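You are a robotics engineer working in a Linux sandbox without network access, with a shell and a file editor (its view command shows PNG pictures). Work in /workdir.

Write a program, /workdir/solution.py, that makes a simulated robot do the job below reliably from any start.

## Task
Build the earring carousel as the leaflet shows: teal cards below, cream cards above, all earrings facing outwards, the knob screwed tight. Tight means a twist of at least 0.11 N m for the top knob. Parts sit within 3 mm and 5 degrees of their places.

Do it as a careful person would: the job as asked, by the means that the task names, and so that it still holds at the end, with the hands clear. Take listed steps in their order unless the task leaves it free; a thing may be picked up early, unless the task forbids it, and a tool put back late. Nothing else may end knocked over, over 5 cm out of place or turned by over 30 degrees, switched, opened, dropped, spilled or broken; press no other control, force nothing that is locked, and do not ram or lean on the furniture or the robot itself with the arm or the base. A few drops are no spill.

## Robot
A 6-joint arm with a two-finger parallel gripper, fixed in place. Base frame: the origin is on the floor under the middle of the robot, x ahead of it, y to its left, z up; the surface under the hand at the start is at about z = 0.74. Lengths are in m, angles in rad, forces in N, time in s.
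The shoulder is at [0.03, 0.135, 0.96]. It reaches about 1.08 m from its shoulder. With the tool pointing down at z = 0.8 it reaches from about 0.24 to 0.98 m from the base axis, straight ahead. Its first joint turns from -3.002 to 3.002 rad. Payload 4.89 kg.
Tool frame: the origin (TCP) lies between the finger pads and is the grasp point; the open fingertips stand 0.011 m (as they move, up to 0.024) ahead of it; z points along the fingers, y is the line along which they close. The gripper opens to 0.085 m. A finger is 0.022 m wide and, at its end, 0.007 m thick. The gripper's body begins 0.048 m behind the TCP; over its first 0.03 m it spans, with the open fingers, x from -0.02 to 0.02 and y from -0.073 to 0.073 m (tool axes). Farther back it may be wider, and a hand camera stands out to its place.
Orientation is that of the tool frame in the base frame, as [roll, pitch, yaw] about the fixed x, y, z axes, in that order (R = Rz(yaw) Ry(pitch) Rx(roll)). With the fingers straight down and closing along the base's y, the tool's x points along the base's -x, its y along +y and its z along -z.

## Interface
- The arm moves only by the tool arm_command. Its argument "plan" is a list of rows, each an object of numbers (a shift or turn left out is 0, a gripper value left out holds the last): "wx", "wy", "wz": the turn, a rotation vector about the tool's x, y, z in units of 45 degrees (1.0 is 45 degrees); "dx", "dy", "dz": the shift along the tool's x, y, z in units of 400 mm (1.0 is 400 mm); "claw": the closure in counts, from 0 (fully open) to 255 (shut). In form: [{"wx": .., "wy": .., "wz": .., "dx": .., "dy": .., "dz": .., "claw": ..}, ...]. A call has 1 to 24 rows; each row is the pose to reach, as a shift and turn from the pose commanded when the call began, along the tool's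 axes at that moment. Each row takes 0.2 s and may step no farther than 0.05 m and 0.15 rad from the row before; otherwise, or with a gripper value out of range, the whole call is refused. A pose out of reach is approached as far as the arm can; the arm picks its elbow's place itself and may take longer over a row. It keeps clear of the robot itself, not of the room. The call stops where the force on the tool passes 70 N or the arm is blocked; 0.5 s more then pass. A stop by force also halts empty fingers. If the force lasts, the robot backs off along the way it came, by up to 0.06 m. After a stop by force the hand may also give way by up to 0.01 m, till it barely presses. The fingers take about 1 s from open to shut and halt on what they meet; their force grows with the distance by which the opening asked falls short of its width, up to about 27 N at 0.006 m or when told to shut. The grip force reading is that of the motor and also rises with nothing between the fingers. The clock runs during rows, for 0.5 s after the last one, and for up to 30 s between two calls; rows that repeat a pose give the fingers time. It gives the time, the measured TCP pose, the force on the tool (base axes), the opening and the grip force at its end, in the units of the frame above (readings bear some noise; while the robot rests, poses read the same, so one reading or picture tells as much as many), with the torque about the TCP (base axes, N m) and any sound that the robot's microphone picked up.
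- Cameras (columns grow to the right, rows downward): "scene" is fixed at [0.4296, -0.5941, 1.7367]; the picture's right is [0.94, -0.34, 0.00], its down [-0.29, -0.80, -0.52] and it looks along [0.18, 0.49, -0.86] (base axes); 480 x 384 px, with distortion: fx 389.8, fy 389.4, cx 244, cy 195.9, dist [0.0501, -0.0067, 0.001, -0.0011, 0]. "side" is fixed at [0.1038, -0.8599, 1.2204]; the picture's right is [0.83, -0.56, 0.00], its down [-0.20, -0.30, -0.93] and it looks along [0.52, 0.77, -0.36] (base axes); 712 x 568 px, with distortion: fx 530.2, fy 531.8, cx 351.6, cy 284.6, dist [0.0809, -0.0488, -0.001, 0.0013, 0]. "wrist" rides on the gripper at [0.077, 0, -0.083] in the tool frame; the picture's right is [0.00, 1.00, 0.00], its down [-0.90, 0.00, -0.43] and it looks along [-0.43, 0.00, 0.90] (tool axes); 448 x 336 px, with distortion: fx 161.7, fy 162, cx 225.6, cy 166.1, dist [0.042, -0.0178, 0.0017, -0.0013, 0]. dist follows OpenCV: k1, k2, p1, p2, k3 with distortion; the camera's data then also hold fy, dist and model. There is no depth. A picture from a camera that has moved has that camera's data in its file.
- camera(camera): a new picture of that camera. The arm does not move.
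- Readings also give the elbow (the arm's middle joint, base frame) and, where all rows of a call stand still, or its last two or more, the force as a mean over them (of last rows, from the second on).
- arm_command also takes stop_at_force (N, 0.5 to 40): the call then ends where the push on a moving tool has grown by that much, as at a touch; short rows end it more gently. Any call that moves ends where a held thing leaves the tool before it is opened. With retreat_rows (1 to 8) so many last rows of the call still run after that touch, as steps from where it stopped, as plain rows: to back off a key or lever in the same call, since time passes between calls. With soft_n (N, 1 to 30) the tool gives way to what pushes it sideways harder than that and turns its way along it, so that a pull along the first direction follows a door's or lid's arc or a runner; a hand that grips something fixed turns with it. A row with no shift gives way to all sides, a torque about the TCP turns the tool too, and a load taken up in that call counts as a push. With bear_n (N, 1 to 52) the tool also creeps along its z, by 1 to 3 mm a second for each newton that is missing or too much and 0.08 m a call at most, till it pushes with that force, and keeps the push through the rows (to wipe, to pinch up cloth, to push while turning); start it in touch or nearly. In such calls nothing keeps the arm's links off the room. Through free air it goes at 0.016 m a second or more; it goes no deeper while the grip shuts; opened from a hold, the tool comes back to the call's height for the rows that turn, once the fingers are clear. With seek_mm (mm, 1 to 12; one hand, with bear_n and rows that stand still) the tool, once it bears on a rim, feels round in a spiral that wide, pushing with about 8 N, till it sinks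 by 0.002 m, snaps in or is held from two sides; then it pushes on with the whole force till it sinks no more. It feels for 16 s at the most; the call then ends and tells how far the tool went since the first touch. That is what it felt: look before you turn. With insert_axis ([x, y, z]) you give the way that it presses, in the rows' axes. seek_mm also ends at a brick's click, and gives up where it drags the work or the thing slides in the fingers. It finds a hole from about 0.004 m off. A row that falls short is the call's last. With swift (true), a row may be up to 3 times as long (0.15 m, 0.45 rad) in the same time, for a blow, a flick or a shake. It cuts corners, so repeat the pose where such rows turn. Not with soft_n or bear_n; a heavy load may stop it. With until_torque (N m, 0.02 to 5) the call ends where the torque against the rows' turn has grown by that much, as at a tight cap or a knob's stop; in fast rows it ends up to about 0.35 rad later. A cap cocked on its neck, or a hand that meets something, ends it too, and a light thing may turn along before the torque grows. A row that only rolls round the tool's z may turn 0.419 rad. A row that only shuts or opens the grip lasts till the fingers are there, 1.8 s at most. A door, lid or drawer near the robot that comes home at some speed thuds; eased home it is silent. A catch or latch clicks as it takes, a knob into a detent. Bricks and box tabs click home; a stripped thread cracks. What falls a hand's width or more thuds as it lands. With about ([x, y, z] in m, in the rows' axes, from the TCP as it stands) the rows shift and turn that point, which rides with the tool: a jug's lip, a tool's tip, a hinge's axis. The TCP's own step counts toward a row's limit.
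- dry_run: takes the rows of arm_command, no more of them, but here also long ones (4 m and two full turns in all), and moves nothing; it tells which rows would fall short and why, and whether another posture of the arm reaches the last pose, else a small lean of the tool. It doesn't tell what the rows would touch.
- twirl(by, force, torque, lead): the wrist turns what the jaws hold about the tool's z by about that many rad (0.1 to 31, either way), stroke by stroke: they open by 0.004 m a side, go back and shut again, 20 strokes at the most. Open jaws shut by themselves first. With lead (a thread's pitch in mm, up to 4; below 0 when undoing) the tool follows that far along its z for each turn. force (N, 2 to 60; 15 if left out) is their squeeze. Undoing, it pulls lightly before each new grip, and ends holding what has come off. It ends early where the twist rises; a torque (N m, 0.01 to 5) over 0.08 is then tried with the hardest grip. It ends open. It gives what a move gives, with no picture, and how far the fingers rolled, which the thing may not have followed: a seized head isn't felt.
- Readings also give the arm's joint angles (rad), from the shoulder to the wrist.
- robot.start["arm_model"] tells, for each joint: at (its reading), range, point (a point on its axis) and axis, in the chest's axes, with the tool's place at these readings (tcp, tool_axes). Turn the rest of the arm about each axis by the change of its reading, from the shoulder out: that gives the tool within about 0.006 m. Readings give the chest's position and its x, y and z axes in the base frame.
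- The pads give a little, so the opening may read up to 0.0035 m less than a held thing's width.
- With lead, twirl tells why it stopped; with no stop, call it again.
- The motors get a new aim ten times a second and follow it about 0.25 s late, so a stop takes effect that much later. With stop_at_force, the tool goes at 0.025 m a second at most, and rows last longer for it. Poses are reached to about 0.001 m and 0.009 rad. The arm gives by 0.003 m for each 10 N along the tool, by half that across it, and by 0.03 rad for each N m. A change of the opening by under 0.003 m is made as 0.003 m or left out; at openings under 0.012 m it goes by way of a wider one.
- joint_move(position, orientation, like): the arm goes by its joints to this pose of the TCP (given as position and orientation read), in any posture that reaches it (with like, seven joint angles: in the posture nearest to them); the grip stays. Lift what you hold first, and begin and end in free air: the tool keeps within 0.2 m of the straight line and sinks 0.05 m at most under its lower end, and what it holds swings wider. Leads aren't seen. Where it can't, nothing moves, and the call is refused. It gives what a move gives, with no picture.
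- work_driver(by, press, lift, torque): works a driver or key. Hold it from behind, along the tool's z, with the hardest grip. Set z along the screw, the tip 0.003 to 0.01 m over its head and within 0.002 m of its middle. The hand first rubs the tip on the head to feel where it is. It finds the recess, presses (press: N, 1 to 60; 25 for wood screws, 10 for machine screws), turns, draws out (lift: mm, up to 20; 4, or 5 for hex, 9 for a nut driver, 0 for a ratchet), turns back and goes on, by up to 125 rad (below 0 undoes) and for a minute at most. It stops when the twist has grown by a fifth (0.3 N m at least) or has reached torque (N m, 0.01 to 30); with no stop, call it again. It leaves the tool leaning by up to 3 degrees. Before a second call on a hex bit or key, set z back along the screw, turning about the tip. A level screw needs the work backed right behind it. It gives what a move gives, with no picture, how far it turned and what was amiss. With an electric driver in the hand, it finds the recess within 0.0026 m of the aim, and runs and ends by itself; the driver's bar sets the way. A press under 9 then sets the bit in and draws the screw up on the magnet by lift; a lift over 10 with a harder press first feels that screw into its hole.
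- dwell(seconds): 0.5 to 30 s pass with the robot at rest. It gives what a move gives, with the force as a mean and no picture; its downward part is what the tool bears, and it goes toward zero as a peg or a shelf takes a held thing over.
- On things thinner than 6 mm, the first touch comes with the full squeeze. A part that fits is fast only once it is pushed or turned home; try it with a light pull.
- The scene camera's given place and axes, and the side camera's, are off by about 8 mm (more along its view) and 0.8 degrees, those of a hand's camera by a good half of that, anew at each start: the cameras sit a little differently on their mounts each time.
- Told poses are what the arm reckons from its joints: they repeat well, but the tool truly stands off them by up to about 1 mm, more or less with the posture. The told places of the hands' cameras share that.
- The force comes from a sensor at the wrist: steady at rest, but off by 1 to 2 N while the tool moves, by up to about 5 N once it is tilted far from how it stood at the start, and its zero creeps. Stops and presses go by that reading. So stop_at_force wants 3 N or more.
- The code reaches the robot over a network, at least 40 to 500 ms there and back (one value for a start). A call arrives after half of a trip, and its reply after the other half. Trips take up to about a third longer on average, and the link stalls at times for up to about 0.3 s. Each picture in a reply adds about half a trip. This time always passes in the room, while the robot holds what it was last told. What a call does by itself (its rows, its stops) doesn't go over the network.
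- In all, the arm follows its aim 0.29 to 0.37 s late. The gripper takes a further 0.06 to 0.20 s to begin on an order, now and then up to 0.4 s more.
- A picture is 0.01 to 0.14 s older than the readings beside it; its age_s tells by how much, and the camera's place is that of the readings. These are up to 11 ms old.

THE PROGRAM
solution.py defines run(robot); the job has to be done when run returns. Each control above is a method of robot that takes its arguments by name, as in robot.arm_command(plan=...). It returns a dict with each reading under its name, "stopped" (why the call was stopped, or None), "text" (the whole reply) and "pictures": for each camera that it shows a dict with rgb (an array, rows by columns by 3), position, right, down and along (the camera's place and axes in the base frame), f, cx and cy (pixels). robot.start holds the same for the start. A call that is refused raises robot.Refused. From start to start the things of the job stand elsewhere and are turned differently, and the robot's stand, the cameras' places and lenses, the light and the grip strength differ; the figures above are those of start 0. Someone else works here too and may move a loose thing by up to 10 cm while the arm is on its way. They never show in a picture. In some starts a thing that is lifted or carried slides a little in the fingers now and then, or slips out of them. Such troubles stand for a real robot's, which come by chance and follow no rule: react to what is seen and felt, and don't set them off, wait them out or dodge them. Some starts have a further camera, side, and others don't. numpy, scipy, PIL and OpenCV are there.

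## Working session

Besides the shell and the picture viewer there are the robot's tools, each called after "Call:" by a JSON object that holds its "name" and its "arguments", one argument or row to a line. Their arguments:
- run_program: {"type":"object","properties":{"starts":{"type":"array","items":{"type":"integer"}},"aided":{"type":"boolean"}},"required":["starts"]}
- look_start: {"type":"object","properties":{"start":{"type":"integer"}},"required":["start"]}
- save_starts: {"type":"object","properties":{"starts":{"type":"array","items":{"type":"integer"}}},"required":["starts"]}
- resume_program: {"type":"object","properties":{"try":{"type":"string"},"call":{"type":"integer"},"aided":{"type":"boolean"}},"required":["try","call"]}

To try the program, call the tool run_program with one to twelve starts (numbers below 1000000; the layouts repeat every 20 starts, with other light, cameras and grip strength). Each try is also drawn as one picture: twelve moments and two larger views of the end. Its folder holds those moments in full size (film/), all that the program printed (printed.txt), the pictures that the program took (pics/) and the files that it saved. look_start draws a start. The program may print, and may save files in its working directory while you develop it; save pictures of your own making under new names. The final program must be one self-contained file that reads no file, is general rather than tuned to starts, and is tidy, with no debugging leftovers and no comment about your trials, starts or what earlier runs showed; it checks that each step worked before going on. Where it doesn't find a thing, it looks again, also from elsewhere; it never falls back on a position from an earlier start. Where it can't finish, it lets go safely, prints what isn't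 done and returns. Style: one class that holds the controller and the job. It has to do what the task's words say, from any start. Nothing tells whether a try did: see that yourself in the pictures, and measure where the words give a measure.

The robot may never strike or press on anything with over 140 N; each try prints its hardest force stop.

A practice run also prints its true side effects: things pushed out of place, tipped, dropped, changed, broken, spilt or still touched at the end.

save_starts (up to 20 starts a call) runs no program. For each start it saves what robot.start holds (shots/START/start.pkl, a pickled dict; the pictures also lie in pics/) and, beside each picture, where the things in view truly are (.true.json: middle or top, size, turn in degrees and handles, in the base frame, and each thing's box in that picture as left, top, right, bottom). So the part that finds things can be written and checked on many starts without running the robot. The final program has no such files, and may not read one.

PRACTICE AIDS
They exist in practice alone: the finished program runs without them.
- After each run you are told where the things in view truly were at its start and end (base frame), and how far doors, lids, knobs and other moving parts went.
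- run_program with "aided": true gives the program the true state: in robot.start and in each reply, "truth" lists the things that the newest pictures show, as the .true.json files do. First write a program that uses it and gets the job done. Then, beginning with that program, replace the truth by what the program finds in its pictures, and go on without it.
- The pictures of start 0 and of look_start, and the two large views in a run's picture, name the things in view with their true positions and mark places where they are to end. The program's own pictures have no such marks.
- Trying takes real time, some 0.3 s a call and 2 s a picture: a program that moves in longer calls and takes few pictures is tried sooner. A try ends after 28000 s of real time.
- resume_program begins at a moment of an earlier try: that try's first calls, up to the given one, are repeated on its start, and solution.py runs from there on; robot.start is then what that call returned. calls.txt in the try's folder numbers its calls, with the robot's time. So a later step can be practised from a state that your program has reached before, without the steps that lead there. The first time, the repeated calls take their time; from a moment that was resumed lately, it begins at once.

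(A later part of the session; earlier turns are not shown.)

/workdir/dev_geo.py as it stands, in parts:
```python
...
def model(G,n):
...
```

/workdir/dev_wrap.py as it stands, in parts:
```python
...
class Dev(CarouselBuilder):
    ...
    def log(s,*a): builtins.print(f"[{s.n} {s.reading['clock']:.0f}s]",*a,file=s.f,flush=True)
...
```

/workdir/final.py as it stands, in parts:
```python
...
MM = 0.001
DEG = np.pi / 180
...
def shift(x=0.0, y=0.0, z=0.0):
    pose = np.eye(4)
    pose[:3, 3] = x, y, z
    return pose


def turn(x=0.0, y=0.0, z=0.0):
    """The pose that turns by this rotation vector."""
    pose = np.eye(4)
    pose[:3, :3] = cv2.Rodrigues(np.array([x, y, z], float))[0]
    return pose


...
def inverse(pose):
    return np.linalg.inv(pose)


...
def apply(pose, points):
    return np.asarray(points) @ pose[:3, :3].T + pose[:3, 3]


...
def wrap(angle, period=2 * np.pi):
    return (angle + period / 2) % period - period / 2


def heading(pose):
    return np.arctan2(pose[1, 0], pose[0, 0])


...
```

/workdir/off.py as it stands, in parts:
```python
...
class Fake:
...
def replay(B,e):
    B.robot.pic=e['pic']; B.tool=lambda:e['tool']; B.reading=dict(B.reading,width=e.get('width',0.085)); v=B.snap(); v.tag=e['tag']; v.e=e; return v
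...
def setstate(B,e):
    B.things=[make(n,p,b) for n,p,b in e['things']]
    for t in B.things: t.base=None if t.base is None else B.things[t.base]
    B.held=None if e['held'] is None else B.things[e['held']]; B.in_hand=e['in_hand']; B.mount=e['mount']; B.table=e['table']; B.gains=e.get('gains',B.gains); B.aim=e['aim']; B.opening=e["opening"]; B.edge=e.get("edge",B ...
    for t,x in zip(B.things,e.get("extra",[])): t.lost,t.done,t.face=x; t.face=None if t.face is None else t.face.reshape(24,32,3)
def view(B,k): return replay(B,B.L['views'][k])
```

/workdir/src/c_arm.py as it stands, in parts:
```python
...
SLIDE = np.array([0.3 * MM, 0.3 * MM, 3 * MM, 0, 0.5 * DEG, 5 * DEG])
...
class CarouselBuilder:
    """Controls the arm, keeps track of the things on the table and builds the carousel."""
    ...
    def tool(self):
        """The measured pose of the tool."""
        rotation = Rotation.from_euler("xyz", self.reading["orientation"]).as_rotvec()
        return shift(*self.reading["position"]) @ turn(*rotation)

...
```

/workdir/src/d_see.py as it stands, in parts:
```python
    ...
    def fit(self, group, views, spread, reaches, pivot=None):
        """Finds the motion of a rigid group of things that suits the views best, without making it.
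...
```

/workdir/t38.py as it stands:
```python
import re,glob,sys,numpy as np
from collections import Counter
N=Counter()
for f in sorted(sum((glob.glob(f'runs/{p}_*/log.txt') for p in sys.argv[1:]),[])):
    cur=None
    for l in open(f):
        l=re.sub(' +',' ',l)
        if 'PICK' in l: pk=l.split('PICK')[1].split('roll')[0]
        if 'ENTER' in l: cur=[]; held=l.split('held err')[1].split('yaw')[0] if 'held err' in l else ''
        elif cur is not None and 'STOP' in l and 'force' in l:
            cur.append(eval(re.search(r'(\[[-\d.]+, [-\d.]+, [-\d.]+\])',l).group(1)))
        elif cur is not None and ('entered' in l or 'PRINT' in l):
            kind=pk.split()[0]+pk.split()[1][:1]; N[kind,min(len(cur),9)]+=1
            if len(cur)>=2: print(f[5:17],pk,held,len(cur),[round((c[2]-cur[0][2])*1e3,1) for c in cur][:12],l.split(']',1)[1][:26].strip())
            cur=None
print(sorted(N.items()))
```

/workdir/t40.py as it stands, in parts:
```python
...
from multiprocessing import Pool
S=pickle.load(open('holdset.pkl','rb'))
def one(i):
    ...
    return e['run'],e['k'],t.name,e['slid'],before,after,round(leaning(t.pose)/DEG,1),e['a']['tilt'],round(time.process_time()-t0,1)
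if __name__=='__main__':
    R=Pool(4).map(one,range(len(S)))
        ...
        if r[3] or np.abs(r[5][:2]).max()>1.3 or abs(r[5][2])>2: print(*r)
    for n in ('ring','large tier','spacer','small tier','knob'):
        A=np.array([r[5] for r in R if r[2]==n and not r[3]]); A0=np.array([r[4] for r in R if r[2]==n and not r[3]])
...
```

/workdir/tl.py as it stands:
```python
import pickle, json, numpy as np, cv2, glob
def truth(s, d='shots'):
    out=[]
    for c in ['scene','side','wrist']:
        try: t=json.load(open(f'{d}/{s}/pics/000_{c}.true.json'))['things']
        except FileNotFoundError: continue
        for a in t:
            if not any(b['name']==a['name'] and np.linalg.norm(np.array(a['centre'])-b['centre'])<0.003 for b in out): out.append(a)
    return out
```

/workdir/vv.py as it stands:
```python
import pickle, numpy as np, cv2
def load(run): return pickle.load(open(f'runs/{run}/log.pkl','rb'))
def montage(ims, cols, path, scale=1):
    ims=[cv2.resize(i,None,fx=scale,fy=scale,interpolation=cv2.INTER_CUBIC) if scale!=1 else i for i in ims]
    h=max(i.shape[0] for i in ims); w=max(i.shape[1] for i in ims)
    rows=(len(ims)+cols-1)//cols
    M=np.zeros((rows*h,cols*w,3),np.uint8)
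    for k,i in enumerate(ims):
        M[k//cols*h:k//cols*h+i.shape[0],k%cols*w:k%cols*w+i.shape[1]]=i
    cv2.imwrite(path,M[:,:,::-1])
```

```bash
cd /workdir; cat > t41.py <<'EOF'
exec(open('off.py').read())
from multiprocessing import Pool
S=pickle.load(open('holdset.pkl','rb'))
exec(open(sys.argv[1]).read()) if len(sys.argv)>1 else 0
def one(job):
    i,seed=job
    e=S[i]; B=CarouselBuilder(Fake(int(e['run'].split('start')[1]))); setstate(B,e['v'])
    if e['slid']: B.in_hand=e['in_hand']
    t=B.held; T=e['v']['tool']; good=T@B.in_hand
    # best known true pose: the belief, moved to the true centre
    good=shift(*(np.array(e['a']['centre'])-apply(good,[0,0,t.model.height/2])))@good if e['slid'] else good
    if seed:
        r=np.random.default_rng(i*10+seed); a=r.uniform(0,2*np.pi); m=r.uniform(2,6)*MM
        c=apply(B.in_hand,[0,0,(t.model.hold+t.model.height)/2])
        sl=shift(m*np.cos(a),0,m*np.sin(a)*(1 if r.random()<.5 else np.sign(np.sin(a))))@shift(*c)@turn(y=r.uniform(-3,3)*DEG)@shift(*-c)
        B.in_hand=inverse(sl)@B.in_hand@turn(z=r.uniform(-7,7)*DEG)
    v=replay(B,e['v']); f=lambda:np.r_[(t.pose-good)[:3,3]*1e3,wrap(heading(t.pose)-heading(good))/DEG*('tier' in t.name)]
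    before=f(); t0=time.process_time()
    B.check_hold(v)
    return e['run'],e['k'],t.name,'real' if e['slid'] else 'syn' if seed else 'none',before,f(),time.process_time()-t0
if __name__=='__main__':
    J=[(i,s) for i,e in enumerate(S) for s in ((0,) if e['slid'] else (0,1))]
    R=Pool(2).map(one,J)
    for r in R:
        if r[3]=='real' or r[3]=='none' and (np.hypot(*r[5][:2])>1.2 or abs(r[5][2])>2): print(*r[:6])
    for n in ('ring','large tier','spacer','small tier','knob'):
      for kind in 'none','syn':
        A=np.array([r[5] for r in R if r[2]==n and r[3]==kind]); A0=np.array([r[4] for r in R if r[2]==n and r[3]==kind])
        h=np.hypot(*A[:,:2].T); h0=np.hypot(*A0[:,:2].T)
        print(f"{n:11}{kind:5}{len(A)} level rms {np.sqrt((h0**2).mean()):.1f}->{np.sqrt((h**2).mean()):.1f} >2mm {(h0>2).sum()}->{(h>2).sum()} z {np.sqrt((A0[:,2]**2).mean()):.1f}->{np.sqrt((A[:,2]**2).mean()):.1f} yaw {np.sqrt((A0[:,3]**2).mean()):.1f}->{np.sqrt((A[:,3]**2).mean()):.1f} cpu {np.mean([r[-1] for r in R if r[2]==n]):.1f}")
EOF
time OMP_NUM_THREADS=1 python3 t41.py
cat > h1.py <<'EOF'
WIDE=np.array([3 * MM, 0.3 * MM, 3 * MM, 0, 2 * DEG, 5 * DEG])
def check_hold(self, view):
    thing, start = self.held, self.held.pose
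    across = start[:3, :3].T @ view.tool[:3, 1]
    contact = start @ shift(z=(thing.model.hold + thing.model.height) / 2) @ turn(z=np.arctan2(-across[0], across[1]))
    best = self.fit([thing], [view], np.zeros(6), (2,))[1] + 2, start
    sags = np.arange(0, min(thing.model.height - thing.model.hold, 30 * MM), 6 * MM)
    for aside, sag in product((0, -4 * MM, 4 * MM), sags):
        thing.pose = shift(*aside * contact[:3, 0]) @ shift(z=-sag) @ start
        motion, confirmed, expected = self.fit([thing], [view], WIDE if aside else SLIDE, (6, 3, 2, 2), contact)
        merit = confirmed / 1.2 - 3 if aside else confirmed
        if merit > best[0] and confirmed > (0.4 if not aside else 0.25) * expected:
            best = merit, motion @ thing.pose
        if confirmed > 0.85 * expected:
            break
    rise = best[1][2, 3] - start[2, 3]
    thing.pose = shift(z=-rise * (abs(rise) < 1.5 * MM)) @ best[1]
    self.in_hand = inverse(view.tool) @ thing.pose
CarouselBuilder.check_hold=check_hold
EOF
time OMP_NUM_THREADS=1 python3 t41.py h1.py
```

```text
051_start121 63 knob none [0. 0. 0. 0.] [ 0.14  0.1  -2.7  -0.  ]
051_start124 17 ring real [0.85 2.54 1.34 0.  ] [0.85 2.54 1.34 0.  ]
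052_start133 21 large tier real [3.77 3.49 1.22 0.  ] [3.77 3.49 1.22 0.  ]
052_start135 25 large tier real [ 0.63 -0.55  5.    0.  ] [ 1.08 -0.9   0.47  0.07]
052_start135 64 knob real [0.06 0.69 2.34 0.  ] [0.41 0.59 2.34 0.  ]
ring       none 36 level rms 0.0->0.1 >2mm 0->0 z 0.0->0.0 yaw 0.0->0.0 cpu 0.0
ring       syn  36 level rms 2.9->2.9 >2mm 23->23 z 3.2->2.1 yaw 0.0->0.0 cpu 0.0
large tier none 37 level rms 0.0->0.4 >2mm 0->0 z 0.0->0.0 yaw 0.0->0.2 cpu 0.3
large tier syn  37 level rms 3.4->3.0 >2mm 26->19 z 3.0->2.5 yaw 4.1->3.2 cpu 0.3
spacer     none 36 level rms 0.0->0.2 >2mm 0->0 z 0.0->0.0 yaw 0.0->0.0 cpu 0.0
spacer     syn  36 level rms 3.6->3.5 >2mm 21->20 z 2.7->1.8 yaw 0.0->0.0 cpu 0.0
small tier none 38 level rms 0.0->0.4 >2mm 0->0 z 0.0->0.0 yaw 0.0->0.5 cpu 0.1
small tier syn  38 level rms 3.4->0.5 >2mm 23->0 z 2.9->2.0 yaw 4.3->0.5 cpu 0.1
knob       none 39 level rms 0.0->0.2 >2mm 0->0 z 0.0->0.5 yaw 0.0->0.0 cpu 0.0
knob       syn  39 level rms 2.6->2.6 >2mm 17->18 z 2.7->2.6 yaw 0.0->0.0 cpu 0.0
051_start121 63 knob none [0. 0. 0. 0.] [ 0.14  0.1  -2.7  -0.  ]
051_start123 21 ring none [0. 0. 0. 0.] [-0.99 -1.53  1.67 -0.  ]
051_start124 16 ring none [0. 0. 0. 0.] [-1.81 -2.84  0.    0.  ]
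051_start124 17 ring real [0.85 2.54 1.34 0.  ] [0.85 2.54 1.34 0.  ]
052_start133 21 large tier real [3.77 3.49 1.22 0.  ] [ 0.67  0.8   1.22 -7.09]
052_start135 25 large tier real [ 0.63 -0.55  5.    0.  ] [ 1.08 -0.9   0.47  0.07]
052_start135 64 knob real [0.06 0.69 2.34 0.  ] [0.41 0.59 2.34 0.  ]
ring       none 36 level rms 0.0->0.7 >2mm 0->1 z 0.0->0.3 yaw 0.0->0.0 cpu 0.1
ring       syn  36 level rms 2.9->3.2 >2mm 23->22 z 3.2->1.7 yaw 0.0->0.0 cpu 0.1
large tier none 37 level rms 0.0->0.4 >2mm 0->0 z 0.0->0.0 yaw 0.0->0.2 cpu 0.8
large tier syn  37 level rms 3.4->0.6 >2mm 26->0 z 3.0->0.5 yaw 4.1->0.5 cpu 0.8
spacer     none 36 level rms 0.0->0.2 >2mm 0->0 z 0.0->0.0 yaw 0.0->0.0 cpu 0.1
spacer     syn  36 level rms 3.6->2.8 >2mm 21->18 z 2.7->1.5 yaw 0.0->0.0 cpu 0.1
small tier none 38 level rms 0.0->0.4 >2mm 0->0 z 0.0->0.0 yaw 0.0->0.5 cpu 0.2
small tier syn  38 level rms 3.4->0.5 >2mm 23->0 z 2.9->0.8 yaw 4.3->0.5 cpu 0.2
knob       none 39 level rms 0.0->0.3 >2mm 0->0 z 0.0->0.6 yaw 0.0->0.0 cpu 0.1
knob       syn  39 level rms 2.6->1.5 >2mm 17->7 z 2.7->1.9 yaw 0.0->0.0 cpu 0.1
real	0m41.194s
user	1m17.752s
sys	0m1.586s

real	1m6.281s
user	2m5.496s
sys	0m1.477s
```

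```bash
cd /workdir; python3 t38.py 04 05 2>/dev/null; python3 t38.py '04?' '05?' | cut -c1-200; sed -n '/def glide/,/def set_opening/p' src/c_arm.py | head -90
```

```text
[]
042_start50/  teal card tilt 0 gyaw 90.0   [-1.1 -0.3 0.8]  10 [0.0, 0.0, 0.0, 0.0, 2.7, 0.5, 0.4, 2.7, -0.1, 0.2] entered [-0.6 3.6] h 6.1
042_start58/  teal card tilt 0 gyaw 90.0   [-0.5 0.1 1.1]  2 [0.0, -0.4] entered [-0.2 1.4] h 6.1
042_start59/  teal card tilt 0 gyaw -90.0   [1.1 0.5 1. ]  16 [0.0, 0.3, -0.2, 0.2, 3.3, 3.3, 3.3, 0.2, 0.1, 0.4, -0.1, 3.5] entered [-0.9 4.2] h 5.8
049_start39/  cream card tilt 0 gyaw -90.0   [ 0.8 -1. 0.9]  2 [0.0, -0.1] entered [0.3 1.2] h 6.3 F
050_start47/  cream card tilt 0 gyaw -90.0   [2.5 2. 0.8]  3 [0.0, -0.4, -0.1] entered [-0. -3.5] h 6.2
051_start121  teal card tilt 40 gyaw -90.0   [ 1.4 -0.8 0.4]  2 [0.0, 0.5] entered [-0.6 1.8] h 5.9
051_start122  cream card tilt 30 gyaw -90.0   [ 1.3 -1. 0. ]  3 [0.0, -0.1, -0.2] entered [ 0.5 -2.4] h 5.5
051_start123  knob tilt 0 gyaw 67.5   [-0.1 0.3 0.4]  4 [0.0, -0.1, 0.0, -2.8] entered [-1. 1.1] h 6.6 F
051_start124  knob tilt 0 gyaw -90.0   [-0.1 1.5 -0.7]  7 [0.0, 0.3, 0.9, 1.0, 1.0, 0.7, -2.5] entered [ 1.2 -0.6] h 5.9
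051_start125  cream card tilt 30 gyaw -90.0   [ 1.6 -0.8 0.3]  2 [0.0, 0.3] entered [-0.5 3. ] h 5.7
052_start126  teal card tilt 40 gyaw 90.0   [ 1. 0.8 -1.6]  25 [0.0, 0.3, 0.0, 0.1, -0.1, 0.0, -0.1, -2.8, 0.1, 0.2, 0.0, 0.0] PRINT Setback at teal car
052_start127  teal card tilt 40 gyaw -90.0   [-0.3 -1.7 0.1]  2 [0.0, 0.1] entered [-0.6 1.4] h 6.1
052_start127  teal card tilt 40 gyaw -90.0   [ 0.2 -1.9 0.1]  2 [0.0, 0.1] entered [-0.5 2. ] h 6.0
052_start127  cream card tilt 30 gyaw 90.0   [-0. -1. -0.]  4 [0.0, -0.1, 0.3, 0.2] entered [-0.1 1.6] h 5.9
052_start129  cream card tilt 30 gyaw 90.0   [1.2 0.1 0.2]  2 [0.0, -0.1] entered [-0.1 -0.3] h 6.1
052_start130  teal card tilt 40 gyaw -90.0   [1. 0.1 0.1]  2 [0.0, 0.1] entered [-0.4 1.2] h 6.4
052_start130  cream card tilt 30 gyaw -90.0   [ 1.2 -0.4 0.4]  2 [0.0, -0.2] entered [0.3 1. ] h 6.2 F
052_start130  cream card tilt 30 gyaw 90.0   [1.7 0.3 0.1]  2 [0.0, -0.2] entered [-0.2 1.7] h 6.1
052_start130  cream card tilt 30 gyaw 90.0   [ 1.1 0.3 -0.3]  7 [0.0, -0.1, -0.1, -0.2, -0.1, -0.2, -0.2] entered [-2.6 -0.2] h 6.7
052_start131  knob tilt 0 gyaw 45.0   [-0.4 -0.2 0.7]  4 [0.0, 0.3, -0.2, -3.2] entered [-1. 1.2] h 6.1 F
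052_start131  cream card tilt 30 gyaw 90.0   [ 0.6 -0.8 0.1]  2 [0.0, 0.0] entered [-0. 1.] h 6.2 F
052_start133  large tier tilt 48 gyaw 90.0   [-0.2 0.5 -0.7]  13 [0.0, -0.2, -10.2, -10.6, 0.6, 2.7, 2.6, 0.2, -10.5, 0.7, 2.5, 1.7] entered [0.1 2.5] h 157.5
052_start134  knob tilt 0 gyaw 0.0   [-0. 0.6 -0.7]  2 [0.0, -2.8] entered [ 0. -0.5] h 5.7
052_start134  cream card tilt 30 gyaw 90.0   [ 1.7 0.4 -0.3]  11 [0.0, -0.1, 0.2, 0.0, -0.1, -0.1, -0.1, 0.1, 0.0, -0.1, -0.2] entered [-2.9 -2. ] h 6.2
052_start135  knob tilt 0 gyaw -112.5   [ 0.2 -0.4 0. ]  10 [0.0, -0.1, 0.5, -1.1, -0.8, 1.2, 3.9, 4.6, 2.2, 1.1] entered [-3.3 1.7] h 7.0
052_start135  cream card tilt 40 gyaw 90.0   [ 2.2 0.8 -0.2]  4 [0.0, 0.0, 0.0, -0.3] entered [-0.5 1.8] h 5.8
052_start136  cream card tilt 30 gyaw 90.0   [ 1.7 -0.2 -0.5]  2 [0.0, -0.1] entered [ 0.6 -2.7] h 6.1
[(('creamc', 0), 98), (('creamc', 1), 10), (('creamc', 2), 7), (('creamc', 3), 2), (('creamc', 4), 2), (('creamc', 7), 1), (('creamc', 9), 1), (('knobt', 0), 6), (('knobt', 1), 18), (('knobt', 2), 1),
    def glide(self, target, stride=20 * MM, **options):
        """Moves in a straight line. Returns whether it went all the way."""
        return self.drive(between(self.aim, target, stride, ROW_TURN), **options)

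    def rise(self, height, stride=20 * MM):
        self.glide(shift(z=height) @ self.aim, stride)

    def set_opening(self, opening):
```

```bash
cd /workdir; sed 's/  */ /g' runs/052_start135/log.txt | sed -n '/STEP 10/,/STEP 11/p' | cut -c1-210 | head -70; python3 - <<'EOF'
import pickle,numpy as np
L=pickle.load(open('runs/052_start135/log.pkl','rb'))
on=False;n=0
for c in L['calls']:
    r=c[2]
    if 'truth' not in r: continue
    k=[a for a in r['truth'] if a['name']=='top knob']; f=[a for a in r['truth'] if a['name']=='carousel foot']
    if k and k[0]['centre'][2]>0.93 and f and np.hypot(*(np.array(k[0]['centre'])-f[0]['centre'])[:2])<0.01:
        print(c[0][:5],c[1].get('stop_at_force'),r['position'],r['ft_force'],k[0]['centre'],f[0]['centre'],f[0].get('tilt'),str(r['stopped'])[:20],r.get('sound','')); n+=1
        if n>36: break
EOF
```

```text
[243 469s] STEP 10 the knob
[243 469s] PICK knob tilt 0 gyaw -112.5 roll 1.2 span 0.58 gaps [20. 20. 20. 20. 20. 12. 20.]
[246 473s] measure knob v [57] True 35/37 move [ 0.9 -0.4 0. 0. 0. -0. ] err [1. 0.4 0.2] yaw 0.0 tilt 0
[249 476s] measure knob v [57, 58] True 73/78 move [-0.1 -0. 0. 0. 0. 0. ] err [0.9 0.3 0.2] yaw 0.0 tilt 0
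[254 484s] hold kept 45 knob v 59 45/50 move [-0. 0.4 0.2 0. 0.1 0.7] err [ 0.2 -0.4 0. ] yaw 0.0 tilt 0
[254 484s] picked w 0.0255 err [ 0.2 -0.4 0. ] yaw 0.0 tilt 0
[254 484s] ENTER roll 1.6 gaps [20. 14.6 20. 20. 20. 20. 20. ] held err [ 0.2 -0.4 0. ] yaw 0.0 tilt 0
[257 488s] hold kept 40 knob v 60 42/50 move [ 0.1 0.3 11.9 -0. -0. 0.3] err [-0.1 0. 0. ] yaw 0.0 tilt 0
[257 488s] measure foot v [60] True 203/219 move [-0.2 0.3 0. 0. 0. 0.1] err [ 0.3 1. -0.3] yaw 0.0 tilt 0
[258 491s] STOP [4] row 6: the force on the tool changed by a [0.6145, -0.0724, 0.9698] [0.6, 0.1, -0.5] 0.0255 
[263 496s] hold kept 39 knob v 61 40/50 move [ 0.1 0.4 12.1 -0. -0.1 -0.1] err [ 0.3 -0.1 -0.2] yaw 0.0 tilt 1
[263 496s] measure foot v [61] True 202/218 move [-0.4 0.3 0. 0. 0. -0.1] err [ 0.1 0.9 -0.3] yaw 0.0 tilt 0
[264 498s] STOP [4] row 6: the force on the tool changed by a [0.6147, -0.0725, 0.9697] [0.4, 0.3, -0.1] 0.0255 
[269 503s] hold CHANGED 36 knob v 62 40/50 move [ 0.1 0.4 12.1 0. -0.1 0.5] err [ 0.9 -0.3 0.4] yaw 0.0 tilt 2
[269 503s] measure foot v [62] True 201/218 move [0.1 0.1 0. 0. 0. 0.1] err [ 0.6 0.7 -0.3] yaw 0.0 tilt 0
[270 505s] STOP [4] row 6: the force on the tool changed by a [0.6146, -0.0713, 0.9703] [0.5, -0.6, 0.4] 0.0255 
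[275 510s] hold CHANGED 37 knob v 63 40/50 move [ 0.1 0. 12.3 -0. -0.1 0.4] err [0.7 0.3 0.2] yaw 0.0 tilt 2
[275 510s] measure foot v [63] True 199/217 move [-0.3 -0. 0. 0. 0. -0. ] err [ 0.2 0.6 -0.3] yaw 0.0 tilt 0
[276 512s] STOP [4] row 6: the force on the tool changed by a [0.6137, -0.072, 0.9687] [1.4, -1.5, -1.1] 0.0255 
[278 514s] SLIDE knob world [ 0.5 -0.6 -1.8] tilt 0.0 -> 0.0 at [0.613, -0.072, 0.968] after 33.8 w 0.0255
[281 517s] hold CHANGED 37 knob v 64 40/49 move [ 0.1 -0.1 11.1 -0. 0. 1.1] err [0.5 0.6 2.3] yaw 0.0 tilt 0
[281 517s] measure foot v [64] True 199/217 move [-0.2 0.1 0. 0. 0. -0. ] err [ 0.3 0.7 -0.3] yaw 0.0 tilt 0
[282 520s] STOP [4] row 7: the force on the tool changed by a [0.614, -0.0726, 0.969] [1.0, 0.2, 1.4] 0.0255 
[284 522s] MOVED spacer tube [0.614, -0.073, 0.834] -170.0 1 -> [0.612, -0.071, 0.834] -170.0 0 tool [0.6129, -0.0724, 0.9892]
[284 522s] SLIDE knob world [-0.5 0.3 -1.8] tilt 0.0 -> 0.0 at [0.612, -0.073, 0.966] after 41.2 w 0.0255
[287 525s] hold CHANGED 5 knob v 65 37/49 move [ 0.1 -0. 8.5 0. 0. -0. ] err [0.6 0.5 1. ] yaw 0.0 tilt 0
[287 525s] measure foot v [65] True 205/227 move [-1.8 1.3 0. 0. 0. 0.2] err [ 0.7 0.9 -0.3] yaw 0.0 tilt 0
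[288 527s] STOP [4] row 6: the force on the tool changed by a [0.6123, -0.0714, 0.971] [0.2, 0.8, 1.2] 0.0255 
[290 529s] MOVED carousel foot [0.614, -0.073, 0.842] 66.0 0 -> [0.611, -0.072, 0.842] 66.0 0 tool [0.6123, -0.0721, 0.9923]
[290 529s] MOVED bearing ring [0.614, -0.073, 0.761] 49.0 0 -> [0.611, -0.072, 0.761] 50.0 0 tool [0.6123, -0.0721, 0.9923]
[290 529s] MOVED large tier [0.613, -0.073, 0.786] 158.0 0 -> [0.611, -0.071, 0.786] 158.0 0 tool [0.6123, -0.0721, 0.9923]
[290 529s] MOVED earring card [0.559, -0.05, 0.807] -112.0 0 -> [0.555, -0.048, 0.806] -112.0 3 tool [0.6123, -0.0721, 0.9923]
[290 529s] MOVED earring card [0.592, -0.128, 0.807] -22.0 0 -> [0.589, -0.128, 0.806] -22.0 3 tool [0.6123, -0.0721, 0.9923]
[290 529s] MOVED earring card [0.636, -0.018, 0.807] 158.0 0 -> [0.634, -0.015, 0.806] 158.0 3 tool [0.6123, -0.0721, 0.9923]
[290 529s] MOVED small tier [0.614, -0.072, 0.896] 68.0 0 -> [0.611, -0.071, 0.896] 68.0 0 tool [0.6123, -0.0721, 0.9923]
[293 532s] hold kept 41 knob v 66 41/48 move [-0. -0.1 0.1 -0. 0.1 0.2] err [ 0.7 -0.1 1.1] yaw 0.0 tilt 1
[293 532s] measure foot v [66] True 198/213 move [-3.3 1.7 0. 0. 0. 0.2] err [ 0.2 1.3 -0.3] yaw 0.0 tilt 0
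[294 534s] STOP [4] row 6: the force on the tool changed by a [0.6117, -0.0719, 0.9737] [0.3, 0.7, -0.7] 0.0255 
[299 539s] hold kept 38 knob v 67 37/47 move [ 0.1 -0. 11.9 -0. 0.1 0.6] err [ 0.9 -0. 1. ] yaw 0.0 tilt 1
[299 539s] measure foot v [67] True 196/211 move [-3.2 1.5 0. 0. 0. 0. ] err [ 0.3 1.1 -0.3] yaw 0.0 tilt 0
[300 541s] STOP [4] row 5: the force on the tool changed by a [0.6101, -0.0707, 0.9744] [1.1, -0.9, 0.3] 0.0255 
[305 546s] hold kept 38 knob v 68 37/47 move [ 0.1 -0. 11.9 0. 0.1 0.6] err [ 0.7 -0. 1.1] yaw 0.0 tilt 1
[305 546s] measure foot v [68] True 196/211 move [-3.2 1.3 0. 0. 0. 0.1] err [ 0.3 0.9 -0.3] yaw 0.0 tilt 0
[306 548s] STOP [4] row 6: the force on the tool changed by a [0.6104, -0.0712, 0.972] [2.4, 0.6, -0.8] 0.0255 
[307 548s] MOVED earring card [0.669, -0.094, 0.805] 68.0 1 -> [0.666, -0.093, 0.806] 68.0 0 tool [0.6104, -0.0712, 0.972]
[311 553s] hold kept 37 knob v 69 38/49 move [ 0.1 0. 11.8 -0. -0. 0.2] err [0.5 0.7 1. ] yaw 0.0 tilt 0
[311 553s] measure foot v [69] True 196/213 move [-3.3 1.7 0. 0. 0. -0.2] err [ 0.2 0.3 -0.3] yaw 0.0 tilt 0
[312 556s] STOP [4] row 7: the force on the tool changed by a [0.6108, -0.0713, 0.9709] [1.1, -0.3, 0.9] 0.0255 
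[313 558s] entered [-3.3 1.7] h 7.0 F [1.1, -0.3, 0.9]
[314 558s] TEXT None 16.755 [('carou', [0.611, -0.071, 0.842], 66.0, 0), ('large', [0.611, -0.071, 0.786], 158.0, 0), ('small', [0.611, -0.071, 0.896], 68.0, 0), ('top k', [0.611, -0.071, 0.945], 158.0, 0)]
[315 622s] TEXT None 15.708 [('carou', [0.611, -0.071, 0.842], 66.0, 0), ('large', [0.611, -0.071, 0.786], 158.0, 0), ('small', [0.611, -0.071, 0.896], 68.0, 0), ('top k', [0.611, -0.071, 0.942], -24.0, 0)]
[316 687s] TEXT the twist at the wrist rose to the torque asked for 4.835 [('carou', [0.611, -0.071, 0.842], 66.0, 0), ('large', [0.611, -0.071, 0.786], 158.0, 0), ('small', [0.611, -0.071, 0.896], 68.0, 0), ('
[317 724s] TEXT the twist at the wrist rose to the torque asked for 0.0 [('carou', [0.611, -0.071, 0.842], 66.0, 0), ('large', [0.611, -0.071, 0.786], 158.0, 0), ('small', [0.611, -0.071, 0.896], 68.0, 0), ('to
[321 742s] measure foot v [70] True 220/242 move [-3.6 1.1 0. 0. 0. 0.1] err [-0.1 -0.3 -0.3] yaw 0.0 tilt 0
[321 742s] seated knob 28/42 move [-0. -0. 0.3 0. 0. -0. ] err [-0.1 -0.3 0.2] yaw 0.0 tilt 0
[321 742s] STEP 11 cream card 1
arm_c None [0.6149, -0.072, 0.9884] [-0.1, -0.2, 0.0] [0.615, -0.072, 0.969] [0.614, -0.073, 0.842] 0 None 
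arm_c 6 [0.615, -0.0723, 0.9747] [0.6, 0.1, -0.2] [0.615, -0.072, 0.955] [0.614, -0.073, 0.842] 0 None 
arm_c 4 [0.6145, -0.0724, 0.9698] [0.6, 0.1, -0.5] [0.614, -0.072, 0.95] [0.614, -0.073, 0.842] 0 stopped in row 6: th 
arm_c None [0.6143, -0.0721, 0.9892] [0.6, 0.3, -0.6] [0.614, -0.072, 0.969] [0.614, -0.073, 0.842] 0 None Traceback (most recent call last):
  File "<stdin>", line 9, in <module>
KeyError: 'position'
```

```bash
cd /workdir; cat > t42.py <<'EOF'
import pickle,numpy as np,glob,sys
for f in sorted(sum((glob.glob(f'runs/{p}*/log.pkl') for p in sys.argv[1:]),[])):
    L=pickle.load(open(f,'rb')); out=[]; prev=None
    for c in L['calls']:
        r=c[2]
        if 'truth' not in r or 'position' not in r: continue
        if c[0]=='twirl': break
        k=[a for a in r['truth'] if a['name']=='top knob']; ft=[a for a in r['truth'] if a['name']=='carousel foot']
        if k and ft and 0.93<k[0]['centre'][2]<0.985 and np.hypot(*(np.array(k[0]['centre'])-ft[0]['centre'])[:2])<0.01:
            if c[1].get('stop_at_force')==4:
                d=(np.array(k[0]['centre'])-ft[0]['centre'])*1e3
                out.append(f"[z{k[0]['centre'][2]*1e3-941:.0f} t{r['position'][2]*1e3-960:.1f} d({d[0]:.0f},{d[1]:.0f}) tilt{k[0]['tilt']} F{r['ft_force'][2]:.1f} {str(r['stopped']).split('changed by')[-1][:14] if r['stopped'] else '-'}]")
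    print(f[5:17],*out)
EOF
python3 t42.py 051 052
```

```text
051_start120 [z6 t6.1 d(0,0) tilt0 F0.7  as much as wa]
051_start121 [z7 t9.2 d(0,0) tilt0 F-1.2  as much as wa]
051_start122 [z6 t6.8 d(0,0) tilt0 F0.3  as much as wa]
051_start123 [z10 t10.4 d(1,0) tilt0 F-0.1  as much as wa] [z9 t10.3 d(0,-1) tilt0 F-1.4  as much as wa] [z9 t10.4 d(0,0) tilt0 F-1.0  as much as wa] [z6 t7.6 d(0,0) tilt0 F0.4  as much as wa]
051_start124 [z9 t8.6 d(0,-1) tilt0 F-0.8  as much as wa] [z9 t8.9 d(0,-1) tilt0 F-0.4  as much as wa] [z10 t9.5 d(-1,-1) tilt2 F0.0  as much as wa] [z10 t9.6 d(0,-1) tilt2 F0.2  as much as wa] [z10 t9.6 d(0,-1) tilt2 F-0.2  as much as wa] [z10 t9.3 d(0,0) tilt2 F0.0  as much as wa] [z6 t6.1 d(0,0) tilt0 F0.5  as much as wa]
051_start125 [z6 t7.1 d(0,0) tilt0 F-0.3  as much as wa]
052_start126 [z6 t5.0 d(0,0) tilt0 F1.0  as much as wa]
052_start127 [z9 t8.2 d(0,0) tilt0 F-0.8  as much as wa]
052_start128 [z6 t6.4 d(0,0) tilt0 F0.4  as much as wa]
052_start129 [z6 t5.9 d(0,0) tilt0 F1.1  as much as wa]
052_start130 [z6 t7.1 d(0,0) tilt0 F0.6  as much as wa]
052_start131 [z10 t10.0 d(1,0) tilt0 F-1.0  as much as wa] [z10 t10.3 d(1,0) tilt0 F0.2  as much as wa] [z9 t9.8 d(1,0) tilt2 F-0.7  as much as wa] [z6 t6.8 d(0,0) tilt0 F0.1  as much as wa]
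052_start132 [z6 t6.9 d(0,0) tilt0 F0.6  as much as wa]
052_start133 [z6 t6.8 d(0,0) tilt0 F1.4  as much as wa]
052_start134 [z9 t8.2 d(-1,1) tilt1 F-1.1  as much as wa] [z6 t5.4 d(0,0) tilt0 F0.1  as much as wa]
052_start135 [z9 t9.8 d(0,1) tilt1 F-0.5  as much as wa] [z9 t9.7 d(0,0) tilt2 F-0.1  as much as wa] [z10 t10.3 d(0,1) tilt2 F0.4  as much as wa] [z8 t8.7 d(-1,0) tilt0 F-1.1  as much as wa] [z6 t9.0 d(0,0) tilt0 F1.4  as much as wa] [z6 t11.0 d(0,0) tilt0 F1.2  as much as wa] [z9 t13.7 d(0,0) tilt1 F-0.7  as much as wa] [z10 t14.4 d(-1,1) tilt1 F0.3  as much as wa] [z8 t12.0 d(-1,0) tilt0 F-0.8  as much as wa] [z6 t10.9 d(0,0) tilt0 F0.9  as much as wa]
052_start136 [z6 t6.4 d(0,0) tilt0 F0.5  as much as wa]
052_start137 [z6 t6.8 d(0,0) tilt0 F0.5  as much as wa]
```

```bash
cd /workdir; sed -n '280,286p' runs/052_start135/calls.txt | cut -c1-200; cat > solution.py <<'EOF'
import numpy as np
def run(robot):
    def show(r):
        T={a['name']:a for a in r['truth']}
        print(r['position'],r['ft_force'],T.get('top knob',{}).get('centre'),T.get('carousel foot',{}).get('centre'),r['stopped'] and r['stopped'][:60],r.get('sound',''))
    show(robot.start)
    for k in range(9):
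        show(robot.arm_command(plan=[dict(dz=-1/400)]*3))
EOF
```

```text
280 517.2 s arm_command
281 517.5 s camera
282 519.5 s arm_command
283 521.6 s arm_command
284 522.7 s arm_command
285 522.9 s dry_run
286 524.6 s arm_command
```

Call:
{"name": "resume_program", "arguments": {
  "try": "052_start135",
  "call": 283,
  "aided": true
}}

```text
start 135: the program ran to its end; ended at 535 s after 9 calls; force stops 0; side effects: ec knob is still touched; picture: runs/053_start135/film.png
truly, at the start (base frame, m): carousel foot middle [0.614, -0.073, 0.842], turned 66.0 degrees; bearing ring middle [0.696, 0.054, 0.745], turned 95.0 degrees; spacer tube middle [0.715, 0.199, 0.767], turned -159.0 degrees; large tier middle [0.582, 0.206, 0.76], turned 164.0 degrees; earring card middle [0.793, 0.336, 0.782], turned -90.0 degrees; earring card middle [0.793, 0.132, 0.782], turned -90.0 degrees; earring card middle [0.775, -0.263, 0.782], turned -91.0 degrees; earring card middle [0.774, -0.331, 0.782], turned -91.0 degrees; small tier middle [0.612, -0.286, 0.775], turned 39.0 degrees; earring card middle [0.793, 0.268, 0.782], turned -90.0 degrees; earring card middle [0.793, 0.064, 0.782], turned -90.0 degrees; earring card middle [0.777, -0.195, 0.782], turned -91.0 degrees; earring card middle [0.771, -0.467, 0.782], turned -91.0 degrees; top knob middle [0.621, -0.403, 0.749], turned 36.0 degrees; earring card middle [0.773, -0.399, 0.782], turned -91.0 degrees
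truly, at the end (base frame, m): carousel foot middle [0.614, -0.073, 0.842], turned 66.0 degrees; bearing ring middle [0.614, -0.073, 0.761], turned 49.0 degrees; spacer tube middle [0.614, -0.072, 0.834], turned -170.0 degrees; large tier middle [0.614, -0.072, 0.786], turned 158.0 degrees; earring card middle [0.558, -0.049, 0.806], turned -112.0 degrees; earring card middle [0.591, -0.129, 0.806], turned -22.0 degrees; earring card middle [0.637, -0.018, 0.806], turned 158.0 degrees; earring card middle [0.67, -0.095, 0.806], turned 68.0 degrees; small tier middle [0.614, -0.072, 0.896], turned 68.0 degrees; earring card middle [0.793, 0.268, 0.782], turned -90.0 degrees; earring card middle [0.793, 0.064, 0.782], turned -90.0 degrees; earring card middle [0.777, -0.195, 0.782], turned -91.0 degrees; earring card middle [0.771, -0.467, 0.782], turned -91.0 degrees; top knob middle [0.612, -0.073, 0.956], turned 37.0 degrees; earring card middle [0.793, 0.2, 0.782], turned -90.0 degrees; card rack middle [0.776, -0.331, 0.751], turned -91.0 degrees
[0.6141, -0.0725, 0.969] [1.0, 0.2, 1.4] [0.614, -0.073, 0.947] [0.614, -0.073, 0.842] stopped in row 7: the force on the tool changed by as much a 
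[0.614, -0.0725, 0.969] [4.3, 1.3, -1.4] [0.614, -0.073, 0.947] [0.614, -0.073, 0.842] None 
[0.6136, -0.0729, 0.9708] [2.8, 1.9, -0.6] [0.613, -0.073, 0.949] [0.614, -0.073, 0.842] None 
[0.6133, -0.0724, 0.972] [2.1, -1.2, -0.9] [0.613, -0.073, 0.95] [0.614, -0.073, 0.842] None 
[0.6134, -0.0725, 0.9728] [0.4, 0.2, -0.6] [0.613, -0.073, 0.951] [0.614, -0.073, 0.842] None 
[0.6133, -0.0725, 0.9735] [0.3, 0.1, -0.7] [0.613, -0.073, 0.952] [0.614, -0.073, 0.842] None 
[0.6134, -0.0724, 0.9749] [0.4, 0.2, -0.5] [0.613, -0.073, 0.953] [0.614, -0.073, 0.842] None 
[0.6127, -0.0728, 0.9763] [0.3, 0.4, -0.7] [0.612, -0.073, 0.955] [0.614, -0.073, 0.842] None 
[0.6127, -0.0727, 0.9769] [0.7, 0.4, -0.6] [0.612, -0.073, 0.955] [0.614, -0.073, 0.842] None 
[0.613, -0.0726, 0.9778] [0.6, 0.4, -0.7] [0.612, -0.073, 0.956] [0.614, -0.073, 0.842] None
```

```bash
cd /workdir; for r in 052_start135 051_start124 052_start131; do echo $r; sed 's/  */ /g' runs/$r/log.txt | sed -n '/STEP 10/,/STEP 11/p' | grep STOP | cut -c1-14 | tr '\n' ' '; echo; done; sed 's/  */ /g' runs/052_start133/log.txt | sed -n '/STEP 2 /,/STEP 3 /p' | grep STOP | cut -c1-14 | tr '\n' ' '; grep -c . runs/052_start133/calls.txt; cat > solution.py <<'EOF'
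import numpy as np
from scipy.spatial.transform import Rotation
def run(robot):
    def show(r):
        T={a['name']:a for a in r['truth']}
        print(r['clock'],r['position'],r['orientation'],r['ft_force'],[(n[:5],T[n]['centre'],T[n].get('tilt')) for n in ('top knob','large tier','carousel foot') if n in T],r['stopped'],r.get('sound',''))
    show(robot.start)
    R=Rotation.from_euler('xyz',robot.start['orientation']).as_matrix()
    r=robot.arm_command(plan=[dict(dz=0)]*2,bear_n=6,seek_mm=4,insert_axis=list(R.T@[0,0,-1]))
    show(r); print(r['text'][:700])
EOF
```

```text
052_start135
[258 491s] STO [264 498s] STO [270 505s] STO [276 512s] STO [282 520s] STO [288 527s] STO [294 534s] STO [300 541s] STO [306 548s] STO [312 556s] STO 
051_start124
[275 478s] STO [287 493s] STO [311 525s] STO [317 532s] STO [323 538s] STO [329 544s] STO [335 551s] STO [341 557s] STO [347 563s] STO 
052_start131
[248 445s] STO [254 451s] STO [260 458s] STO [266 464s] STO 
[78 174s] STOP [84 181s] STOP [90 189s] STOP [96 198s] STOP [102 207s] STO [108 215s] STO [114 222s] STO [120 230s] STO [126 238s] STO [132 247s] STO [138 254s] STO [144 262s] STO [150 270s] STO [157 282s] STO 430
```

Call:
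{"name": "resume_program", "arguments": {
  "try": "052_start135",
  "call": 259,
  "aided": true
}}

```text
start 135: the program ran to its end; ended at 510 s after 1 calls; force stops 0; side effects: ec knob is still touched; picture: runs/054_start135/film.png
truly, at the start (base frame, m): carousel foot middle [0.614, -0.073, 0.842], turned 66.0 degrees; bearing ring middle [0.696, 0.054, 0.745], turned 95.0 degrees; spacer tube middle [0.715, 0.199, 0.767], turned -159.0 degrees; large tier middle [0.582, 0.206, 0.76], turned 164.0 degrees; earring card middle [0.793, 0.336, 0.782], turned -90.0 degrees; earring card middle [0.793, 0.132, 0.782], turned -90.0 degrees; earring card middle [0.775, -0.263, 0.782], turned -91.0 degrees; earring card middle [0.774, -0.331, 0.782], turned -91.0 degrees; small tier middle [0.612, -0.286, 0.775], turned 39.0 degrees; earring card middle [0.793, 0.268, 0.782], turned -90.0 degrees; earring card middle [0.793, 0.064, 0.782], turned -90.0 degrees; earring card middle [0.777, -0.195, 0.782], turned -91.0 degrees; earring card middle [0.771, -0.467, 0.782], turned -91.0 degrees; top knob middle [0.621, -0.403, 0.749], turned 36.0 degrees; earring card middle [0.773, -0.399, 0.782], turned -91.0 degrees
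truly, at the end (base frame, m): carousel foot middle [0.614, -0.073, 0.842], turned 66.0 degrees; bearing ring middle [0.614, -0.073, 0.761], turned 49.0 degrees; spacer tube middle [0.614, -0.072, 0.834], turned -170.0 degrees; large tier middle [0.614, -0.072, 0.786], turned 158.0 degrees; earring card middle [0.558, -0.049, 0.806], turned -112.0 degrees; earring card middle [0.592, -0.129, 0.806], turned -22.0 degrees; earring card middle [0.637, -0.016, 0.806], turned 158.0 degrees; earring card middle [0.67, -0.094, 0.806], turned 68.0 degrees; small tier middle [0.614, -0.072, 0.896], turned 68.0 degrees; earring card middle [0.793, 0.268, 0.782], turned -90.0 degrees; earring card middle [0.793, 0.064, 0.782], turned -90.0 degrees; earring card middle [0.777, -0.195, 0.782], turned -91.0 degrees; earring card middle [0.771, -0.467, 0.782], turned -91.0 degrees; top knob middle [0.614, -0.073, 0.947], turned 37.0 degrees; earring card middle [0.793, 0.2, 0.782], turned -90.0 degrees; card rack middle [0.776, -0.331, 0.751], turned -91.0 degrees
492.6 [0.6147, -0.0722, 0.9699] [-3.14, 0.0, 1.178] [0.6, 0.1, -0.5] [('top k', [0.614, -0.072, 0.95], 1), ('large', [0.614, -0.072, 0.786], 0), ('carou', [0.614, -0.073, 0.842], 0)] stopped in row 6: the force on the tool changed by as much as was asked; the commanded pose now lies on the row's line, as far along as the tool got 
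510.3 [0.6137, -0.072, 0.9664] [3.136, -0.005, 1.155] [0.0, -3.0, 4.5] [('top k', [0.614, -0.073, 0.947], 0), ('large', [0.614, -0.072, 0.786], 0), ('carou', [0.614, -0.073, 0.842], 0)] None 
clock: 510.3
position: [0.6137, -0.072, 0.9664]
orientation: [3.136, -0.005, 1.155]
ft_force: [0.0, -3.0, 4.5]
mean force: [1.47, -0.78, 5.51]
ft_torque: [-0.23, 0.1, -0.03]
width: 0.0255
finger_force: 29.9
joint angles: [-0.374, 0.204, 0.0, 1.81, 2.019, 1.566, 1.613]
elbow: [0.1429, -0.0249, 1.3759]
joints allow a turn about the tool's z of: [1.396, -4.538]
the tool went since the first touch: [-0.0002, 0.0003, -0.0005]
chest position: [-0.0002, -0.0001, 0.96]
chest axes: [[1.0, 0.0, 0.0001], [0.0, 1.0, 0.0001], [-0.0001, -0.0001, 1.0]]
```

Call:
{"name": "resume_program", "arguments": {
  "try": "052_start135",
  "call": 283,
  "aided": true
}}

```text
start 135: the program ran to its end; ended at 528 s after 1 calls; force stops 0; side effects: ec knob is still touched; picture: runs/055_start135/film.png
truly, at the start (base frame, m): carousel foot middle [0.614, -0.073, 0.842], turned 66.0 degrees; bearing ring middle [0.696, 0.054, 0.745], turned 95.0 degrees; spacer tube middle [0.715, 0.199, 0.767], turned -159.0 degrees; large tier middle [0.582, 0.206, 0.76], turned 164.0 degrees; earring card middle [0.793, 0.336, 0.782], turned -90.0 degrees; earring card middle [0.793, 0.132, 0.782], turned -90.0 degrees; earring card middle [0.775, -0.263, 0.782], turned -91.0 degrees; earring card middle [0.774, -0.331, 0.782], turned -91.0 degrees; small tier middle [0.612, -0.286, 0.775], turned 39.0 degrees; earring card middle [0.793, 0.268, 0.782], turned -90.0 degrees; earring card middle [0.793, 0.064, 0.782], turned -90.0 degrees; earring card middle [0.777, -0.195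, 0.782], turned -91.0 degrees; earring card middle [0.771, -0.467, 0.782], turned -91.0 degrees; top knob middle [0.621, -0.403, 0.749], turned 36.0 degrees; earring card middle [0.773, -0.399, 0.782], turned -91.0 degrees
truly, at the end (base frame, m): carousel foot middle [0.614, -0.073, 0.842], turned 66.0 degrees; spacer tube middle [0.614, -0.072, 0.834], turned -170.0 degrees; large tier middle [0.614, -0.072, 0.786], turned 158.0 degrees; earring card middle [0.558, -0.049, 0.806], turned -112.0 degrees; earring card middle [0.591, -0.129, 0.806], turned -22.0 degrees; earring card middle [0.637, -0.018, 0.806], turned 158.0 degrees; earring card middle [0.67, -0.095, 0.806], turned 68.0 degrees; small tier middle [0.614, -0.072, 0.896], turned 68.0 degrees; earring card middle [0.793, 0.268, 0.782], turned -90.0 degrees; earring card middle [0.793, 0.064, 0.782], turned -90.0 degrees; earring card middle [0.777, -0.195, 0.782], turned -91.0 degrees; earring card middle [0.771, -0.467, 0.782], turned -91.0 degrees; top knob middle [0.614, -0.073, 0.947], turned 37.0 degrees; earring card middle [0.793, 0.2, 0.782], turned -90.0 degrees; card rack middle [0.776, -0.331, 0.751], turned -91.0 degrees; card rack middle [0.795, 0.2, 0.751], turned -90.0 degrees
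521.6 [0.6141, -0.0725, 0.969] [-3.14, -0.002, 1.141] [1.0, 0.2, 1.4] [('top k', [0.614, -0.073, 0.947], 0), ('large', [0.614, -0.072, 0.786], 0), ('carou', [0.614, -0.073, 0.842], 0)] stopped in row 7: the force on the tool changed by as much as was asked; the commanded pose now lies on the row's line, as far along as the tool got 
527.6 [0.6142, -0.0724, 0.9688] [-3.14, 0.003, 1.141] [-1.6, 0.5, 1.1] [('top k', [0.614, -0.073, 0.947], 0), ('large', [0.614, -0.072, 0.786], 0), ('carou', [0.614, -0.073, 0.842], 0)] stopped in row 2: it sank and bears again, or is held from two sides; the commanded pose is now the measured one 
clock: 527.6
position: [0.6142, -0.0724, 0.9688]
orientation: [-3.14, 0.003, 1.141]
ft_force: [-1.6, 0.5, 1.1]
mean force: [1.62, 0.13, 6.04]
ft_torque: [-0.04, 0.15, 0.0]
width: 0.0255
finger_force: 30.0
joint angles: [-0.372, 0.208, 0.0, 1.798, 2.002, 1.574, 1.628]
elbow: [0.1439, -0.025, 1.3762]
joints allow a turn about the tool's z of: [1.396, -4.538]
the tool went since the first touch: [0.0001, 0.0001, -0.0001]
chest position: [-0.0002, -0.0, 0.96]
chest axes: [[1.0, 0.0, 0.0001], [0.0, 1.0, 0.0], [-0.0001, 0.0, 1.0]]
stopped in row 2: it sank and bears again, or is held from two sides; the commanded pose is now the measured one
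```

Call:
{"name": "resume_program", "arguments": {
  "try": "052_start133",
  "call": 79,
  "aided": true
}}

```text
start 133: the program ran to its end; ended at 191 s after 1 calls; force stops 0; side effects: ec low is still touched; picture: runs/056_start133/film.png
truly, at the start (base frame, m): carousel foot middle [0.636, -0.115, 0.842], turned 17.0 degrees; bearing ring middle [0.883, 0.186, 0.745], turned -119.0 degrees; spacer tube middle [0.907, -0.067, 0.767], turned -18.0 degrees; large tier middle [0.611, 0.109, 0.76], turned -112.0 degrees; earring card middle [0.78, 0.196, 0.782], turned -83.0 degrees; earring card middle [0.805, -0.007, 0.782], turned -83.0 degrees; earring card middle [0.839, -0.29, 0.782], turned -92.0 degrees; earring card middle [0.836, -0.358, 0.782], turned -92.0 degrees; small tier middle [0.669, -0.335, 0.775], turned 168.0 degrees; earring card middle [0.788, 0.128, 0.782], turned -83.0 degrees; earring card middle [0.814, -0.074, 0.782], turned -83.0 degrees; earring card middle [0.842, -0.222, 0.782], turned -92.0 degrees; earring card middle [0.83, -0.494, 0.782], turned -92.0 degrees; top knob middle [0.629, -0.454, 0.749], turned 80.0 degrees; earring card middle [0.797, 0.061, 0.782], turned -83.0 degrees
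truly, at the end (base frame, m): carousel foot middle [0.636, -0.115, 0.842], turned 17.0 degrees; bearing ring middle [0.636, -0.115, 0.761], turned -157.0 degrees; spacer tube middle [0.907, -0.067, 0.767], turned -18.0 degrees; large tier middle [0.636, -0.115, 0.897], turned -142.0 degrees; earring card middle [0.78, 0.196, 0.782], turned -83.0 degrees; earring card middle [0.805, -0.007, 0.782], turned -83.0 degrees; earring card middle [0.839, -0.29, 0.782], turned -92.0 degrees; earring card middle [0.836, -0.358, 0.782], turned -92.0 degrees; small tier middle [0.669, -0.335, 0.775], turned 168.0 degrees; earring card middle [0.788, 0.128, 0.782], turned -83.0 degrees; earring card middle [0.814, -0.074, 0.782], turned -83.0 degrees; earring card middle [0.842, -0.222, 0.782], turned -92.0 degrees; earring card middle [0.83, -0.494, 0.782], turned -92.0 degrees; top knob middle [0.629, -0.454, 0.749], turned 80.0 degrees; earring card middle [0.797, 0.061, 0.782], turned -83.0 degrees; card rack middle [0.799, 0.061, 0.751], turned -83.0 degrees
175.4 [0.6319, -0.1203, 0.9806] [3.137, 0.857, -2.325] [1.6, 4.8, -4.2] [('top k', [0.629, -0.454, 0.749], 0), ('large', [0.635, -0.117, 0.961], 1), ('carou', [0.636, -0.115, 0.842], 0)] stopped in row 6: the force on the tool changed by as much as was asked; the commanded pose now lies on the row's line, as far along as the tool got 
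190.7 [0.6341, -0.117, 0.9165] [-3.131, 0.758, -2.314] [1.2, 2.5, -3.5] [('top k', [0.629, -0.454, 0.749], 0), ('large', [0.636, -0.115, 0.897], 1), ('carou', [0.636, -0.115, 0.842], 0)] None 
clock: 190.7
position: [0.6341, -0.117, 0.9165]
orientation: [-3.131, 0.758, -2.314]
ft_force: [1.2, 2.5, -3.5]
mean force: [2.41, 5.18, -1.17]
ft_torque: [-0.03, -0.08, -0.13]
width: 0.0328
finger_force: 41.3
joint angles: [-0.738, 0.291, 0.0, 2.061, 2.37, 0.813, -1.555]
elbow: [0.1549, -0.0768, 1.367]
joints allow a turn about the tool's z of: [4.538, -1.396]
the tool went since the first touch: [0.0021, 0.0032, -0.0545]
chest position: [0.0, -0.0, 0.9599]
chest axes: [[1.0, 0.0, 0.0], [0.0, 1.0, 0.0], [0.0, 0.0, 1.0]]
```

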